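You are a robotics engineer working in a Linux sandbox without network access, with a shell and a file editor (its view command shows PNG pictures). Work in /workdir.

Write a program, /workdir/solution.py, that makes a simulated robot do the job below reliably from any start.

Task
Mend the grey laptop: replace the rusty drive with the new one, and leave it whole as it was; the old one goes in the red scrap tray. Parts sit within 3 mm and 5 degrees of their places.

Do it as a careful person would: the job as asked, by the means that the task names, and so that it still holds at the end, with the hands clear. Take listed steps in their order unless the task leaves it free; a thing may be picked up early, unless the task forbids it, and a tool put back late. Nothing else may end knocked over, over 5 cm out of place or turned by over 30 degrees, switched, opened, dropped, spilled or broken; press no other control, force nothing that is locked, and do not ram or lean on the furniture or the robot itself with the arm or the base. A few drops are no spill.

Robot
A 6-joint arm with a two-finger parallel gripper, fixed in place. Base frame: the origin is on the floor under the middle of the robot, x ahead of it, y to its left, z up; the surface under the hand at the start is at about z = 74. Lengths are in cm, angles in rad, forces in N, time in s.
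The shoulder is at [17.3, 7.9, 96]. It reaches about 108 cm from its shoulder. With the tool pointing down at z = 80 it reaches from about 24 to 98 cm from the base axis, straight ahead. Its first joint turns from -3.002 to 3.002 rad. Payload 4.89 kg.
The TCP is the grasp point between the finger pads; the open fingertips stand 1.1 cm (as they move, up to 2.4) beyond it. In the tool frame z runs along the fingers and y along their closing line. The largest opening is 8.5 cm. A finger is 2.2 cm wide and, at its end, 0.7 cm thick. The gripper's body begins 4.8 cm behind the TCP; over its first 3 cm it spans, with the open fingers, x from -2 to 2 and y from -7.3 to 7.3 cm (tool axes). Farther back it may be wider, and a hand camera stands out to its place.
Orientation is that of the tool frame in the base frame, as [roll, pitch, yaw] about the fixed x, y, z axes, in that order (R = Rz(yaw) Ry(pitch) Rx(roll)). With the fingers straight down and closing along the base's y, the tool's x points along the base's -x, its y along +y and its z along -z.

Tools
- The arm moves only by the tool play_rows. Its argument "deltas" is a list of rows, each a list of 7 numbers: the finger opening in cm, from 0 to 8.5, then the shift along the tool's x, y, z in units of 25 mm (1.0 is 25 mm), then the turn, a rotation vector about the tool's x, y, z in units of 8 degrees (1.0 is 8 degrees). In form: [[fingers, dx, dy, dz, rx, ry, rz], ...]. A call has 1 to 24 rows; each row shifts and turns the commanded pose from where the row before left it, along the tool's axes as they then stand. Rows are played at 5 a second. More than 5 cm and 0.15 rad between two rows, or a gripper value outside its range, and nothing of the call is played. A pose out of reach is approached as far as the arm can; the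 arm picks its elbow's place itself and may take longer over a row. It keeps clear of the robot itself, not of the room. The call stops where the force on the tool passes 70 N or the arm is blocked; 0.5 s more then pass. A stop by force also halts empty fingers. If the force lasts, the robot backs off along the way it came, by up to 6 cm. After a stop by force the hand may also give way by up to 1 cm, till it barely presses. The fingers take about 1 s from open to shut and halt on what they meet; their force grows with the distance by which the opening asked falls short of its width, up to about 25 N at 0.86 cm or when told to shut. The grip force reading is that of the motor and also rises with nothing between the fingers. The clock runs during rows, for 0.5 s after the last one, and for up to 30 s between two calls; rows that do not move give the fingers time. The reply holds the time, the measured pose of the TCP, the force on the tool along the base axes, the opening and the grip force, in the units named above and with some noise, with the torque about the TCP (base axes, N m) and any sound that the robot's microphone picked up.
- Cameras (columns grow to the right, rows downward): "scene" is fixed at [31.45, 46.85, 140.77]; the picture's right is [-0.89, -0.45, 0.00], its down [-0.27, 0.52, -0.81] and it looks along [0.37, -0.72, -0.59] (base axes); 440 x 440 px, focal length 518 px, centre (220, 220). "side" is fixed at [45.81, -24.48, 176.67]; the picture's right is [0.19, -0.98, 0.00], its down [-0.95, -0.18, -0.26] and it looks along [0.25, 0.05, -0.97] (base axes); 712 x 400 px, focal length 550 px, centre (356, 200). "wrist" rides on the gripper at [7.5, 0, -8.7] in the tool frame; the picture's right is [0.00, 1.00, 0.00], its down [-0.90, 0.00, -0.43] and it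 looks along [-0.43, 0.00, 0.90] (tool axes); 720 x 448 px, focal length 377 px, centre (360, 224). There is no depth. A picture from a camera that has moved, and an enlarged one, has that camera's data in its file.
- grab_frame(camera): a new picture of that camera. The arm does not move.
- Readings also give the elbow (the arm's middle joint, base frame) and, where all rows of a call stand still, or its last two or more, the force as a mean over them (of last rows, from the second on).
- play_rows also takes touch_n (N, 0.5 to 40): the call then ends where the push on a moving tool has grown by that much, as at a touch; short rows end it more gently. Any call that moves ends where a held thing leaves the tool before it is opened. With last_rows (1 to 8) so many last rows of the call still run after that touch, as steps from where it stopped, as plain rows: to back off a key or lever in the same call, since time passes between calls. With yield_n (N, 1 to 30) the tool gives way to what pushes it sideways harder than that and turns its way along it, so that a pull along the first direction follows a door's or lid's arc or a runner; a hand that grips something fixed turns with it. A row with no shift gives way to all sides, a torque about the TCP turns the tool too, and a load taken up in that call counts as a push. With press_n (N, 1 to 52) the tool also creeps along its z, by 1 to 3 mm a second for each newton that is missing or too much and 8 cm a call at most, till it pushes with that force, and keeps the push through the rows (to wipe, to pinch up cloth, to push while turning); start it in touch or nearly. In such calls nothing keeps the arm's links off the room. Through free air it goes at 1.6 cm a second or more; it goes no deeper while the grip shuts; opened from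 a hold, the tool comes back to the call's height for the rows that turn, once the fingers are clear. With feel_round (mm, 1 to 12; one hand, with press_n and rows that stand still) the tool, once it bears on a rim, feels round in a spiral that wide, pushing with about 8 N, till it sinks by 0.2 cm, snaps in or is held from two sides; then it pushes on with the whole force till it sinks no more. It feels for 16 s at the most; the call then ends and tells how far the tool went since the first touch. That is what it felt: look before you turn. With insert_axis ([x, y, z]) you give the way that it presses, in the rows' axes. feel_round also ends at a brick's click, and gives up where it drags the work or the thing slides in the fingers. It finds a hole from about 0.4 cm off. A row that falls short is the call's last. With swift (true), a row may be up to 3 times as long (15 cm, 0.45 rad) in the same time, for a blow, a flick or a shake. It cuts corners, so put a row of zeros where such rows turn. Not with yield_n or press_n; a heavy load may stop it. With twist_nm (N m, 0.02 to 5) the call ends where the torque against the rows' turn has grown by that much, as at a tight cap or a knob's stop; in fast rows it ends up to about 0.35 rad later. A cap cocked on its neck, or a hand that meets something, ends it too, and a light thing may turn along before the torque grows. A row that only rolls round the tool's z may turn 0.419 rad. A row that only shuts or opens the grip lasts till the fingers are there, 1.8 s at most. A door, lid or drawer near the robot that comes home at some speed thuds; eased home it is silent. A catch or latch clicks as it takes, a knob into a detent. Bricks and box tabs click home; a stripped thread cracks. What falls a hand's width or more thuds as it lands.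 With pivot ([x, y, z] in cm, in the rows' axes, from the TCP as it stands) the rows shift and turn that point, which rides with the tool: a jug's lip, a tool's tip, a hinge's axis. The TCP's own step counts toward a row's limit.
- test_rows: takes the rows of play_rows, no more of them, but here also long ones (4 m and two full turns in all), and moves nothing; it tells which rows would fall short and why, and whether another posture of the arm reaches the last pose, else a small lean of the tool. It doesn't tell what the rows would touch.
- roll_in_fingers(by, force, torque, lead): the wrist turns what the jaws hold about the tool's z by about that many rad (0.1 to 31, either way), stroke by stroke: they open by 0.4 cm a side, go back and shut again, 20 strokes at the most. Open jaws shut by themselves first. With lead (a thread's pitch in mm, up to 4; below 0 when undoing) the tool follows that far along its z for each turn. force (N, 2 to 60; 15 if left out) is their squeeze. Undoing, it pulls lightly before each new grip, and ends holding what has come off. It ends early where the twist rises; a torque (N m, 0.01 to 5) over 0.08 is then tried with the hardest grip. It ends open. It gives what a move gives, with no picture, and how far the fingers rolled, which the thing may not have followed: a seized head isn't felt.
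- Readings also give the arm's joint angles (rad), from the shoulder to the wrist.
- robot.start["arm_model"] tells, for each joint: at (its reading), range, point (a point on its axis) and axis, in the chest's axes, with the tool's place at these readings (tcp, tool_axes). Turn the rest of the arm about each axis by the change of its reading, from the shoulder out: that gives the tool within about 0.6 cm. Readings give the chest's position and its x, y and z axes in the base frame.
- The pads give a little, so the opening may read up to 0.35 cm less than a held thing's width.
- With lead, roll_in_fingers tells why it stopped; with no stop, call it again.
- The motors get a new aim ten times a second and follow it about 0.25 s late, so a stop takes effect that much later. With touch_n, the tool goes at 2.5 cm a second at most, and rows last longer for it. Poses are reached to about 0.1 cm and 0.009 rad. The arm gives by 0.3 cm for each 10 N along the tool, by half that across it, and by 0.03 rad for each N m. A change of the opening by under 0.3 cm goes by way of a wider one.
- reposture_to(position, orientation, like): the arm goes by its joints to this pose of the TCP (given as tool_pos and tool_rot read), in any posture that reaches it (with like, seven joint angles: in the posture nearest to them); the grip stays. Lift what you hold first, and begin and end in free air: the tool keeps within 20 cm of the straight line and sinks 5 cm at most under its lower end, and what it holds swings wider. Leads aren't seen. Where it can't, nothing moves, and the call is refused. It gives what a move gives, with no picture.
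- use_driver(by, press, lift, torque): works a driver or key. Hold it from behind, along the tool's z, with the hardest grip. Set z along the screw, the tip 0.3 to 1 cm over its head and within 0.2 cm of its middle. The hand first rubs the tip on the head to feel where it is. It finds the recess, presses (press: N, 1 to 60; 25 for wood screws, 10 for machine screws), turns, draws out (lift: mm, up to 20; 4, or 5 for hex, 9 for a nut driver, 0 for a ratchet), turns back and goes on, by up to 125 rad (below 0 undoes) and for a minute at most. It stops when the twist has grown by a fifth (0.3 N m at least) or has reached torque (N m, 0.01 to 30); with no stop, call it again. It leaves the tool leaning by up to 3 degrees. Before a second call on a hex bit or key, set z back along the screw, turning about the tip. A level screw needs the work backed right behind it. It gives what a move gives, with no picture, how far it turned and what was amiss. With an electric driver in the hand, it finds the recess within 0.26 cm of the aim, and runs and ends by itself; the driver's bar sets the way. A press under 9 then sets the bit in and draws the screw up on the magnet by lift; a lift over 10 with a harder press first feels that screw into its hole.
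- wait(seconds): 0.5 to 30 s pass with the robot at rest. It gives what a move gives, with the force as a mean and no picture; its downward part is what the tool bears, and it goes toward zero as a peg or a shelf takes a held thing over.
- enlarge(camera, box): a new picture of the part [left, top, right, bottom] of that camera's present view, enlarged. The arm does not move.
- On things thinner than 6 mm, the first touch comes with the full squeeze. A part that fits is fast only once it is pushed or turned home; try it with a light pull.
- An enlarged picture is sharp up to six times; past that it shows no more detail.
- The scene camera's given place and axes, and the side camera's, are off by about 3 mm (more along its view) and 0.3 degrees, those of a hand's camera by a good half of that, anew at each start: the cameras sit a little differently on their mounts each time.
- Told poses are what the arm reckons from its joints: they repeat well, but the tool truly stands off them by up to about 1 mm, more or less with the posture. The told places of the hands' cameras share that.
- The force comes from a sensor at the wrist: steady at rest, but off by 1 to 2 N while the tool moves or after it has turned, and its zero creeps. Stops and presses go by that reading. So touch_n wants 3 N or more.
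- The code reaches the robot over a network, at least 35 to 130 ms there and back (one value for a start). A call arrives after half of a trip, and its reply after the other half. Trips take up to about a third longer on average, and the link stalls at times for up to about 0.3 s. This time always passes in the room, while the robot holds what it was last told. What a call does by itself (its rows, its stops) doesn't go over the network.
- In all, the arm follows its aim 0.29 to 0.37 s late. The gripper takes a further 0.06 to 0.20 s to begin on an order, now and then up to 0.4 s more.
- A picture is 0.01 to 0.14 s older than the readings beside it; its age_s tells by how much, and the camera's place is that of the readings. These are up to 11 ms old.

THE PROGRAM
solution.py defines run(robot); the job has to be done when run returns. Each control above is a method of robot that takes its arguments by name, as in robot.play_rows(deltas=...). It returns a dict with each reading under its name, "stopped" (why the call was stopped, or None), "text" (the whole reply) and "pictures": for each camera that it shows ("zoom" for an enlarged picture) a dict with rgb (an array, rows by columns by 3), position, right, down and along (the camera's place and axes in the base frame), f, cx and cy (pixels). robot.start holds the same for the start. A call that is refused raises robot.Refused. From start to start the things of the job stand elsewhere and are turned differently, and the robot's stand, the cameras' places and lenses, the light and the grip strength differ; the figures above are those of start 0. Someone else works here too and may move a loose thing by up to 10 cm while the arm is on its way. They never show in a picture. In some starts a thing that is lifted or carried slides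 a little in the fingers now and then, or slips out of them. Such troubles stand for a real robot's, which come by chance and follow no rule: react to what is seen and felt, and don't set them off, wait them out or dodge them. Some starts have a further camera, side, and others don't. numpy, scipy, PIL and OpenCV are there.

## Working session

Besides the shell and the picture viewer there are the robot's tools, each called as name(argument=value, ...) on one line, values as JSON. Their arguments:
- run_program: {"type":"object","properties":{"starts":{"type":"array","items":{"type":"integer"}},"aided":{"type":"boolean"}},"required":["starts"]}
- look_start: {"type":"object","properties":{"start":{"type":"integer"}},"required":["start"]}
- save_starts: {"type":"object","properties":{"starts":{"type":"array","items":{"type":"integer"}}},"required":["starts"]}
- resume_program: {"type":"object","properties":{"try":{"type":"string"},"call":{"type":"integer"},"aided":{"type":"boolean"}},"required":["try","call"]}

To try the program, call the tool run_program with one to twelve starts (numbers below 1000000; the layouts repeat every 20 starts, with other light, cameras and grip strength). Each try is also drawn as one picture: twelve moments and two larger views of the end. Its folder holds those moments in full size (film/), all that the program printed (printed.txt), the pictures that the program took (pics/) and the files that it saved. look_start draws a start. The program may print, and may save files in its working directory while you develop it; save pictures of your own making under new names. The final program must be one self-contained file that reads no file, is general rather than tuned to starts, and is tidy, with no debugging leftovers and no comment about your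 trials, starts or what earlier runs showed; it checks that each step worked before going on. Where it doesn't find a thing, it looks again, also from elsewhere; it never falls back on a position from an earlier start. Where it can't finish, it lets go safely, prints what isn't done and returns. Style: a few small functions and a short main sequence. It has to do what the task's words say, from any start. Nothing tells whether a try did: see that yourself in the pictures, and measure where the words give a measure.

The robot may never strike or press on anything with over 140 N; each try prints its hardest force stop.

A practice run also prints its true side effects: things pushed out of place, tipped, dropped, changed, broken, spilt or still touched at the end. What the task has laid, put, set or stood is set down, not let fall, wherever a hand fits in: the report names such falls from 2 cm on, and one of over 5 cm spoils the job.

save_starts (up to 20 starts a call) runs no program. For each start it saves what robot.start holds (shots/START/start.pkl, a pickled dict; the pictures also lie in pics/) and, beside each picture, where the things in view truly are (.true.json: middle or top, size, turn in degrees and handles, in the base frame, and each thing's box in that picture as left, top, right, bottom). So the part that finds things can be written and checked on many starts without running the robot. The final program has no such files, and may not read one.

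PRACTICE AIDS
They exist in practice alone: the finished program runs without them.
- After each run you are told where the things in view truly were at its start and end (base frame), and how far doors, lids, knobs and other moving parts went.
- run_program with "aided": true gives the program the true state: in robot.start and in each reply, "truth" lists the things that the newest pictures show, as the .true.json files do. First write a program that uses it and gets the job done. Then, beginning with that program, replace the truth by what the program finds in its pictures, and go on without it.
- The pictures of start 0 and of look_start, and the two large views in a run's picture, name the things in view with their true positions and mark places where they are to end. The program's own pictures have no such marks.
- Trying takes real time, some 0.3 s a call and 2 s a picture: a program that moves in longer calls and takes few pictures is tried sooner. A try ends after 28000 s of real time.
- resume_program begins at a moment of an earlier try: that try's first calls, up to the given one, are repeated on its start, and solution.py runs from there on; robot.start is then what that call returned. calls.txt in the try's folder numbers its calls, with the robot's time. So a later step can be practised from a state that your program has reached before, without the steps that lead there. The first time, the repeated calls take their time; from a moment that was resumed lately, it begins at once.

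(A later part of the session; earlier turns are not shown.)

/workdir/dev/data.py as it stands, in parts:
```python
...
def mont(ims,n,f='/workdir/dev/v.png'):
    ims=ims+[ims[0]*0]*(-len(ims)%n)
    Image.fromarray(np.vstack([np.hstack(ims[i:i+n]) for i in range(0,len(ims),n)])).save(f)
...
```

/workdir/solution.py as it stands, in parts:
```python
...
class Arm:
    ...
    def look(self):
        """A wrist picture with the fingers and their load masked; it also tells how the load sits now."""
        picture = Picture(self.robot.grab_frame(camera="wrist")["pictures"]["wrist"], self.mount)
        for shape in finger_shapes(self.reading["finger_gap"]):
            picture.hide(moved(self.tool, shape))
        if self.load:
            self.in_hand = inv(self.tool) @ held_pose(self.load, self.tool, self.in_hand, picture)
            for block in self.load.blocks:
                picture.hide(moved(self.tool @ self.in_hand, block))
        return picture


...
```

View /workdir/runs/028_start812316/film.png

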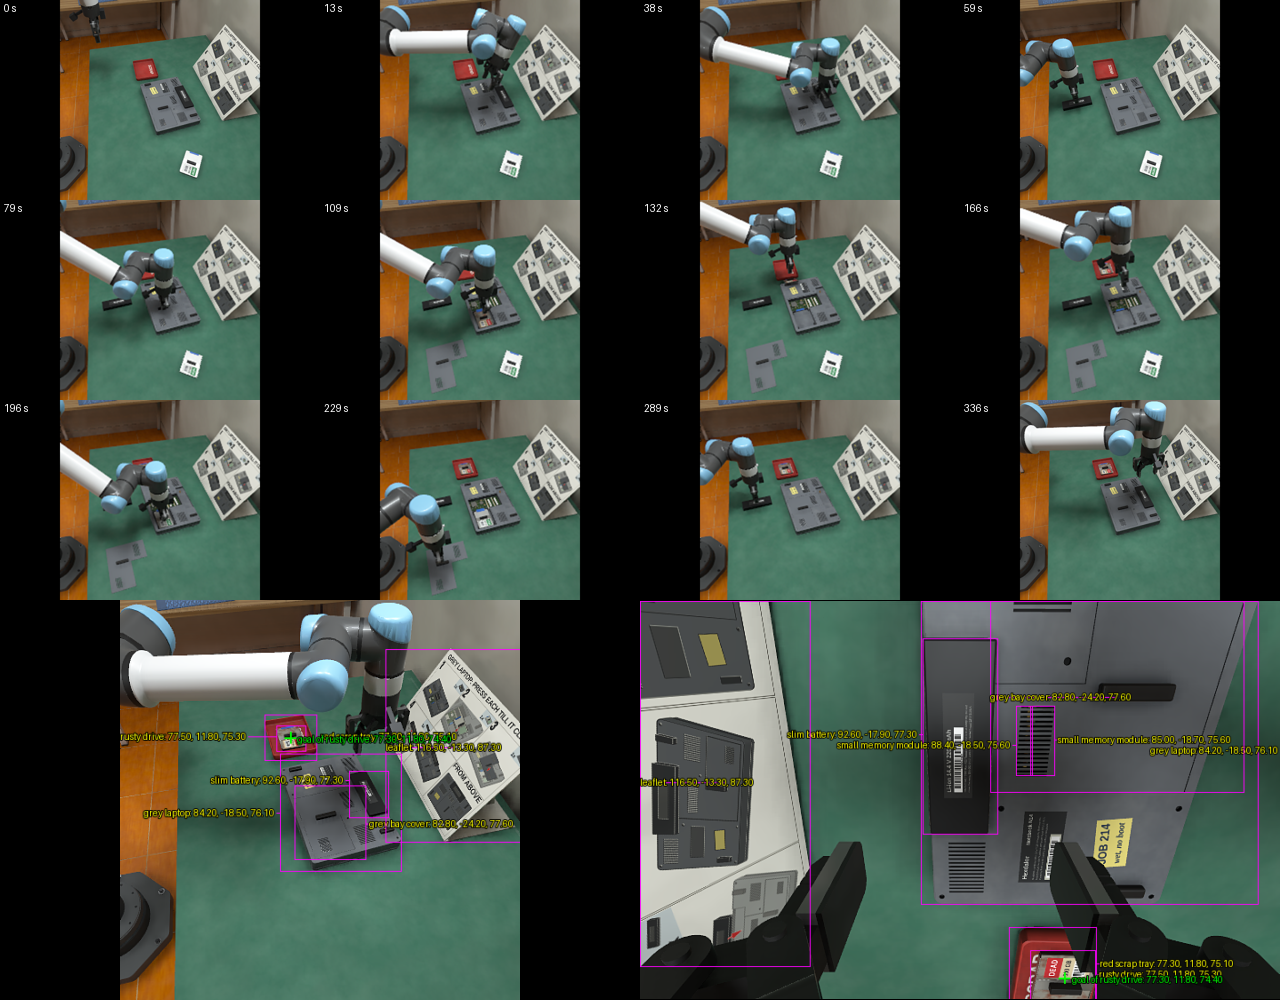

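run_program(starts=[812322,812323,812324,812325,812326,812327,812328,812329,812330,812331])

```text
start 812322: the program ran to its end; ended at 274 s after 156 calls; force stops 0; side effects: none; picture: runs/029_start812322/film.png
truly, at the start (base frame, cm): grey laptop middle [63.1, -16.0, 76.1], turned -93.0 degrees; new drive middle [58.6, -42.9, 74.9], turned -71.0 degrees; grey bay cover middle [61.0, -21.4, 77.6], turned -93.0 degrees; slim battery middle [71.5, -16.5, 77.3], turned -93.0 degrees; rusty drive middle [57.3, -24.5, 76.1], turned -93.0 degrees; scrap top [72.3, 16.0, 74.4], turned -90.0 degrees
truly, at the end (base frame, cm): grey laptop middle [63.1, -16.0, 76.1], turned -93.0 degrees; new drive middle [57.2, -24.5, 76.1], turned -93.0 degrees; grey bay cover middle [60.9, -21.4, 77.6], turned -93.0 degrees; slim battery middle [71.5, -16.5, 77.3], turned -93.0 degrees; rusty drive middle [72.4, 16.1, 75.3], turned -90.0 degrees; scrap top [72.3, 16.0, 74.4], turned -90.0 degrees; small memory module middle [67.3, -16.5, 75.6], turned -93.0 degrees; small memory module middle [63.8, -16.3, 75.6], turned -93.0 degrees; leaflet middle [102.6, -10.0, 87.3], turned -72.0 degrees; red scrap tray middle [72.3, 16.0, 75.1], turned -90.0 degrees
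The laptop is mended and the rusty drive is in the scrap tray.

start 812323: the program ran to its end; ended at 283 s after 156 calls; force stops 0; side effects: none; picture: runs/029_start812323/film.png
truly, at the start (base frame, cm): grey laptop middle [87.3, -24.1, 76.1], turned -102.0 degrees; new drive middle [60.0, -40.9, 74.9], turned 59.0 degrees; grey bay cover middle [84.3, -29.1, 77.6], turned -102.0 degrees; slim battery middle [95.5, -25.8, 77.3], turned -102.0 degrees; rusty drive middle [80.2, -31.6, 76.1], turned -102.0 degrees; scrap top [82.3, 6.0, 74.4], turned -90.0 degrees
truly, at the end (base frame, cm): grey laptop middle [84.8, -23.4, 76.1], turned -102.0 degrees; new drive middle [77.8, -30.9, 76.1], turned -102.0 degrees; grey bay cover middle [81.9, -28.4, 77.6], turned -102.0 degrees; slim battery middle [93.1, -25.2, 77.3], turned -102.0 degrees; rusty drive middle [82.5, 6.0, 75.3], turned -90.0 degrees; scrap top [82.3, 6.0, 74.4], turned -90.0 degrees; small memory module middle [88.9, -24.5, 75.6], turned -102.0 degrees; small memory module middle [85.6, -23.8, 75.6], turned -102.0 degrees; leaflet middle [119.3, -8.9, 87.3], turned -93.0 degrees; red scrap tray middle [82.3, 6.0, 75.1], turned -90.0 degrees
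The laptop is mended and the rusty drive is in the scrap tray.

start 812324: the program ran to its end; ended at 298 s after 171 calls; force stops 0; side effects: none; picture: runs/029_start812324/film.png
truly, at the start (base frame, cm): grey laptop middle [58.4, -22.4, 76.1], turned -99.0 degrees; new drive middle [74.8, -53.2, 74.9], turned 62.0 degrees; grey bay cover middle [55.8, -27.5, 77.6], turned -99.0 degrees; slim battery middle [66.7, -23.7, 77.3], turned -99.0 degrees; rusty drive middle [51.8, -30.2, 76.1], turned -99.0 degrees; scrap top [67.3, 6.0, 74.4], turned -90.0 degrees; red scrap tray middle [67.3, 6.0, 75.1], turned -90.0 degrees; small memory module middle [59.2, -22.7, 75.6], turned -99.0 degrees; small memory module middle [62.6, -23.3, 75.6], turned -99.0 degrees
truly, at the end (base frame, cm): grey laptop middle [58.4, -22.3, 76.1], turned -99.0 degrees; new drive middle [51.7, -30.2, 76.1], turned -99.0 degrees; grey bay cover middle [55.7, -27.5, 77.6], turned -99.0 degrees; slim battery middle [66.7, -23.6, 77.3], turned -99.0 degrees; rusty drive middle [67.5, 6.0, 75.3], turned -90.0 degrees; scrap top [67.3, 6.0, 74.4], turned -90.0 degrees; small memory module middle [62.6, -23.2, 75.6], turned -99.0 degrees; small memory module middle [59.2, -22.7, 75.6], turned -99.0 degrees; leaflet middle [95.6, -23.8, 87.3], turned -97.0 degrees; red scrap tray middle [67.3, 6.0, 75.1], turned -90.0 degrees
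The laptop is mended and the rusty drive is in the scrap tray.

start 812325: the program ran to its end; ended at 293 s after 159 calls; force stops 0; side effects: none; picture: runs/029_start812325/film.png
truly, at the start (base frame, cm): grey laptop middle [65.5, -12.0, 76.1], turned -92.0 degrees; new drive middle [53.9, -38.1, 74.9], turned 102.0 degrees; grey bay cover middle [63.4, -17.5, 77.6], turned -92.0 degrees; slim battery middle [73.9, -12.4, 77.3], turned -92.0 degrees; rusty drive middle [59.8, -20.6, 76.1], turned -92.0 degrees; scrap top [67.3, 16.0, 74.4], turned -90.0 degrees; small memory module middle [69.7, -12.5, 75.6], turned -92.0 degrees; red scrap tray middle [67.3, 16.0, 75.1], turned -90.0 degrees
truly, at the end (base frame, cm): grey laptop middle [65.5, -12.0, 76.1], turned -92.0 degrees; new drive middle [59.7, -20.6, 76.1], turned -92.0 degrees; grey bay cover middle [63.4, -17.4, 77.6], turned -92.0 degrees; slim battery middle [73.8, -12.4, 77.3], turned -92.0 degrees; rusty drive middle [67.4, 16.1, 75.3], turned -90.0 degrees; scrap top [67.3, 16.0, 74.4], turned -90.0 degrees; small memory module middle [69.7, -12.4, 75.6], turned -92.0 degrees; small memory module middle [66.2, -12.3, 75.6], turned -92.0 degrees; leaflet middle [98.9, -16.1, 87.3], turned -70.0 degrees; red scrap tray middle [67.3, 16.0, 75.1], turned -90.0 degrees
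The laptop is mended and the rusty drive is in the scrap tray.

start 812326: the program ran to its end; ended at 426 s after 241 calls; force stops 0; side effects: none; picture: runs/029_start812326/film.png
truly, at the start (base frame, cm): grey laptop middle [66.1, -31.9, 76.1], turned -109.0 degrees; new drive middle [88.1, -31.7, 74.9], turned -92.0 degrees; grey bay cover middle [62.6, -36.5, 77.6], turned -109.0 degrees; slim battery middle [74.0, -34.6, 77.3], turned -109.0 degrees; rusty drive middle [58.2, -38.5, 76.1], turned -109.0 degrees; scrap top [77.3, 1.0, 74.4], turned -90.0 degrees; red scrap tray middle [77.3, 1.0, 75.1], turned -90.0 degrees
truly, at the end (base frame, cm): grey laptop middle [66.0, -31.9, 76.1], turned -109.0 degrees; new drive middle [58.1, -38.5, 76.1], turned -109.0 degrees; grey bay cover middle [62.5, -36.5, 77.6], turned -109.0 degrees; slim battery middle [74.0, -34.6, 77.3], turned -109.0 degrees; rusty drive middle [77.4, 0.9, 75.3], turned -90.0 degrees; scrap top [77.3, 1.0, 74.4], turned -90.0 degrees; small memory module middle [70.0, -33.5, 75.6], turned -109.0 degrees; small memory module middle [66.7, -32.4, 75.6], turned -109.0 degrees; red scrap tray middle [77.3, 1.0, 75.1], turned -90.0 degrees; leaflet middle [114.0, -21.4, 87.3], turned -95.0 degrees
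Trying again, as the cover slipped out of the fingers.
Trying again, as the cover slipped out of the fingers.
Trying again, as the battery slipped out of the fingers.
Trying again, as the battery slipped out of the fingers.
The laptop is mended and the rusty drive is in the scrap tray.

start 812327: the program ran to its end; ended at 288 s after 163 calls; force stops 0; side effects: none; picture: runs/029_start812327/film.png
truly, at the start (base frame, cm): grey laptop middle [64.5, -8.3, 76.1], turned -88.0 degrees; new drive middle [61.9, -33.6, 74.9], turned 143.0 degrees; grey bay cover middle [62.9, -13.9, 77.6], turned -88.0 degrees; slim battery middle [72.9, -8.0, 77.3], turned -88.0 degrees; rusty drive middle [59.5, -17.3, 76.1], turned -88.0 degrees; scrap top [62.3, 21.0, 74.4], turned -90.0 degrees
truly, at the end (base frame, cm): grey laptop middle [64.4, -8.3, 76.1], turned -88.0 degrees; new drive middle [59.4, -17.3, 76.1], turned -88.0 degrees; grey bay cover middle [62.8, -13.9, 77.6], turned -88.0 degrees; slim battery middle [72.9, -8.0, 77.3], turned -88.0 degrees; rusty drive middle [62.4, 21.0, 75.3], turned -90.0 degrees; scrap top [62.3, 21.0, 74.4], turned -90.0 degrees; small memory module middle [68.7, -8.4, 75.6], turned -88.0 degrees; small memory module middle [65.2, -8.5, 75.6], turned -88.0 degrees; leaflet middle [96.4, 1.9, 87.3], turned -94.0 degrees; red scrap tray middle [62.3, 21.0, 75.1], turned -90.0 degrees
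The laptop is mended and the rusty drive is in the scrap tray.

start 812328: the program ran to its end; ended at 284 s after 161 calls; force stops 0; side effects: none; picture: runs/029_start812328/film.png
truly, at the start (base frame, cm): grey laptop middle [57.3, -19.6, 76.1], turned -112.0 degrees; new drive middle [54.0, -46.9, 74.9], turned 101.0 degrees; grey bay cover middle [53.5, -24.0, 77.6], turned -112.0 degrees; slim battery middle [65.1, -22.8, 77.3], turned -112.0 degrees; rusty drive middle [49.0, -25.8, 76.1], turned -112.0 degrees; scrap top [67.3, 11.0, 74.4], turned -90.0 degrees; red scrap tray middle [67.3, 11.0, 75.1], turned -90.0 degrees
truly, at the end (base frame, cm): grey laptop middle [57.3, -19.5, 76.1], turned -112.0 degrees; new drive middle [49.0, -25.7, 76.1], turned -112.0 degrees; grey bay cover middle [53.5, -23.9, 77.6], turned -112.0 degrees; slim battery middle [65.1, -22.7, 77.3], turned -112.0 degrees; rusty drive middle [67.4, 11.0, 75.3], turned -90.0 degrees; scrap top [67.3, 11.0, 74.4], turned -90.0 degrees; small memory module middle [61.1, -21.4, 75.6], turned -112.0 degrees; small memory module middle [57.9, -20.1, 75.6], turned -112.0 degrees; red scrap tray middle [67.3, 11.0, 75.1], turned -90.0 degrees; leaflet middle [102.0, -11.2, 87.3], turned -87.0 degrees
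The laptop is mended and the rusty drive is in the scrap tray.

start 812329: the program ran to its end; ended at 291 s after 169 calls; force stops 0; side effects: none; picture: runs/029_start812329/film.png
truly, at the start (base frame, cm): grey laptop middle [70.8, -12.2, 76.1], turned -106.0 degrees; new drive middle [64.0, -40.0, 74.9], turned -171.0 degrees; grey bay cover middle [67.5, -17.0, 77.6], turned -106.0 degrees; slim battery middle [78.8, -14.6, 77.3], turned -106.0 degrees; rusty drive middle [63.2, -19.1, 76.1], turned -106.0 degrees; scrap top [72.3, 16.0, 74.4], turned -90.0 degrees
truly, at the end (base frame, cm): grey laptop middle [70.8, -12.2, 76.1], turned -107.0 degrees; new drive middle [63.1, -19.1, 76.1], turned -107.0 degrees; grey bay cover middle [67.4, -16.9, 77.6], turned -107.0 degrees; slim battery middle [78.8, -14.6, 77.3], turned -107.0 degrees; rusty drive middle [72.4, 16.0, 75.3], turned -90.0 degrees; scrap top [72.3, 16.0, 74.4], turned -90.0 degrees; small memory module middle [74.8, -13.6, 75.6], turned -107.0 degrees; small memory module middle [71.5, -12.7, 75.6], turned -107.0 degrees; leaflet middle [100.9, -14.4, 87.3], turned -94.0 degrees; red scrap tray middle [72.3, 16.0, 75.1], turned -90.0 degrees
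Trying again, as the fingers missed the new drive.
The laptop is mended and the rusty drive is in the scrap tray.

start 812330: the program ran to its end; ended at 328 s after 191 calls; force stops 0; side effects: none; picture: runs/029_start812330/film.png
truly, at the start (base frame, cm): grey laptop middle [76.8, -10.2, 76.1], turned -96.0 degrees; new drive middle [70.7, -41.8, 74.9], turned -90.0 degrees; grey bay cover middle [74.3, -15.5, 77.6], turned -96.0 degrees; slim battery middle [85.1, -11.2, 77.3], turned -96.0 degrees; rusty drive middle [70.4, -18.4, 76.1], turned -96.0 degrees; scrap top [77.3, 21.0, 74.4], turned -90.0 degrees; small memory module middle [80.9, -11.0, 75.6], turned -96.0 degrees; red scrap tray middle [77.3, 21.0, 75.1], turned -90.0 degrees
truly, at the end (base frame, cm): grey laptop middle [76.7, -10.2, 76.1], turned -97.0 degrees; new drive middle [70.4, -18.3, 76.1], turned -97.0 degrees; grey bay cover middle [74.3, -15.5, 77.6], turned -97.0 degrees; slim battery middle [85.1, -11.2, 77.3], turned -97.0 degrees; rusty drive middle [77.5, 21.1, 75.3], turned -90.0 degrees; scrap top [77.3, 21.0, 74.4], turned -90.0 degrees; small memory module middle [80.9, -11.0, 75.6], turned -97.0 degrees; small memory module middle [77.5, -10.6, 75.6], turned -97.0 degrees; leaflet middle [108.3, -18.3, 87.3], turned -83.0 degrees; red scrap tray middle [77.3, 21.0, 75.1], turned -90.0 degrees
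Trying again, as the cover slipped out of the fingers.
The laptop is mended and the rusty drive is in the scrap tray.

start 812331: the program ran to its end; ended at 293 s after 156 calls; force stops 0; side effects: none; picture: runs/029_start812331/film.png
truly, at the start (base frame, cm): grey laptop middle [70.0, -12.7, 76.1], turned -79.0 degrees; new drive middle [63.6, -43.6, 74.9], turned 81.0 degrees; grey bay cover middle [69.2, -18.4, 77.6], turned -79.0 degrees; slim battery middle [78.2, -11.1, 77.3], turned -79.0 degrees; scrap top [77.3, 16.0, 74.4], turned -90.0 degrees; red scrap tray middle [77.3, 16.0, 75.1], turned -90.0 degrees
truly, at the end (base frame, cm): grey laptop middle [69.9, -12.7, 76.1], turned -79.0 degrees; new drive middle [66.3, -22.3, 76.1], turned -79.0 degrees; grey bay cover middle [69.2, -18.4, 77.6], turned -80.0 degrees; slim battery middle [78.2, -11.1, 77.3], turned -79.0 degrees; rusty drive middle [77.3, 16.0, 75.3], turned -90.0 degrees; scrap top [77.3, 16.0, 74.4], turned -90.0 degrees; small memory module middle [74.2, -12.1, 75.6], turned -79.0 degrees; small memory module middle [70.8, -12.8, 75.6], turned -79.0 degrees; leaflet middle [102.6, -19.3, 87.3], turned -109.0 degrees; red scrap tray middle [77.3, 16.0, 75.1], turned -90.0 degrees
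The laptop is mended and the rusty drive is in the scrap tray.
```

```bash
cd /workdir/runs; echo tries with slips: $(grep -l slipped 02[89]_*/printed.txt | wc -l), slips: $(cat 02[89]_*/printed.txt | grep -c slipped), missed: $(grep -l missed 02[89]_*/printed.txt | wc -l), done: $(grep -l "is mended" 02[89]_*/printed.txt | wc -l); md5sum ../solution.py 029_start812331/solution.py; cd /workdir/dev; python3 - <<'E'
from data import *
import glob
d='/workdir/runs/028_start812316/'
T=[float(l.split()[1]) for l in open(d+'calls.txt') if 'grab_frame' in l]
F=[f for f in sorted(glob.glob(d+'pics/*.png')) if '/000_' not in f]
sel=[(f,t) for f,t in zip(F,T) if 118<t<150][:5]+[(glob.glob(d+'film/*_132s.png')[0],132)]
ims=[]
for f,t in sel:
    im=np.array(Image.open(f).convert('RGB'))
    if 'film' in f: im=cv2.resize(im[90:202,110:290],(720,448),interpolation=cv2.INTER_CUBIC)
    im=np.ascontiguousarray(np.pad(im,((0,448-im.shape[0]),(0,720-im.shape[1]),(0,0))))
    im=cv2.resize(im,(540,336)); cv2.putText(im,'%s s'%t,(5,15),0,0.5,(255,255,0),1); ims.append(im)
mont(ims,2)
E
```

```text
tries with slips: 10, slips: 16, missed: 2, done: 20
bed6df64234e0a983486c3ba469a2647  ../solution.py
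bed6df64234e0a983486c3ba469a2647  029_start812331/solution.py
```

View /workdir/dev/v.png

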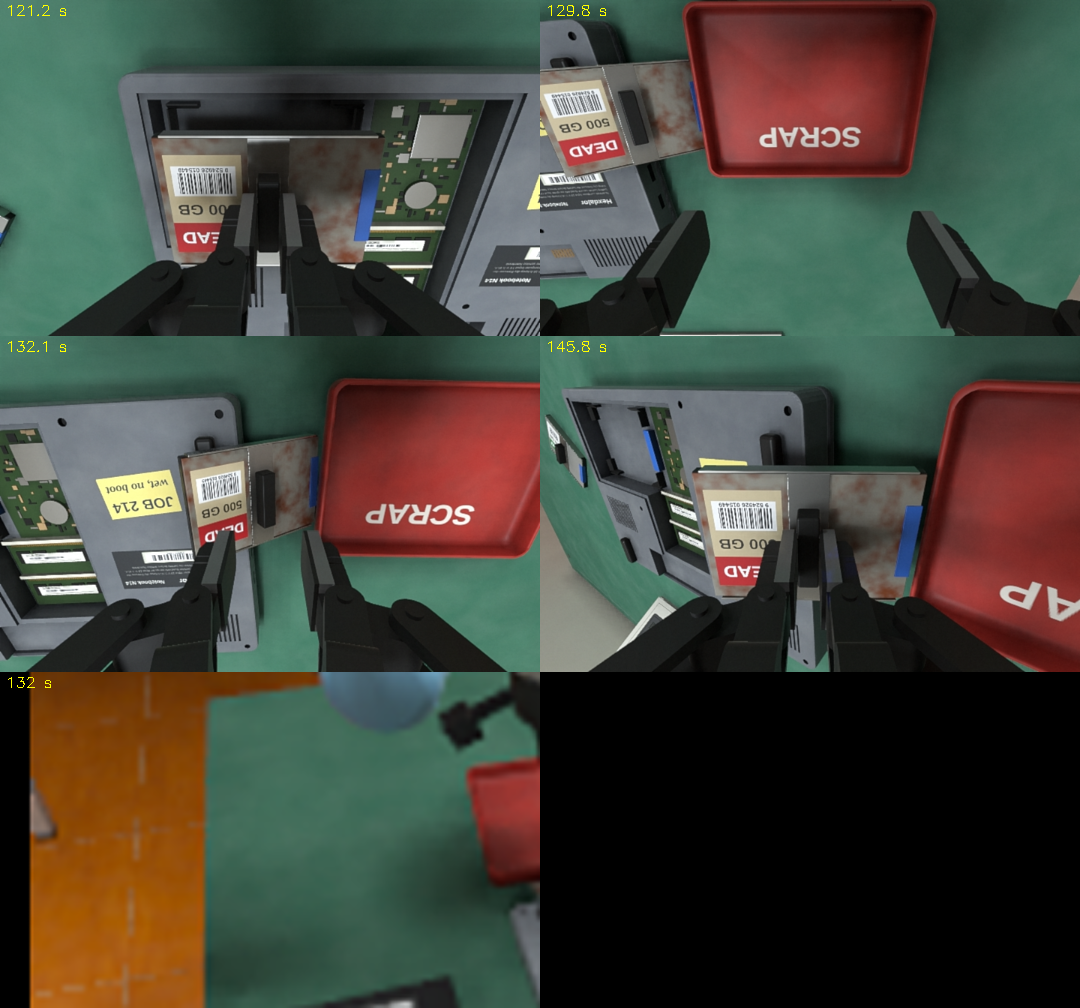

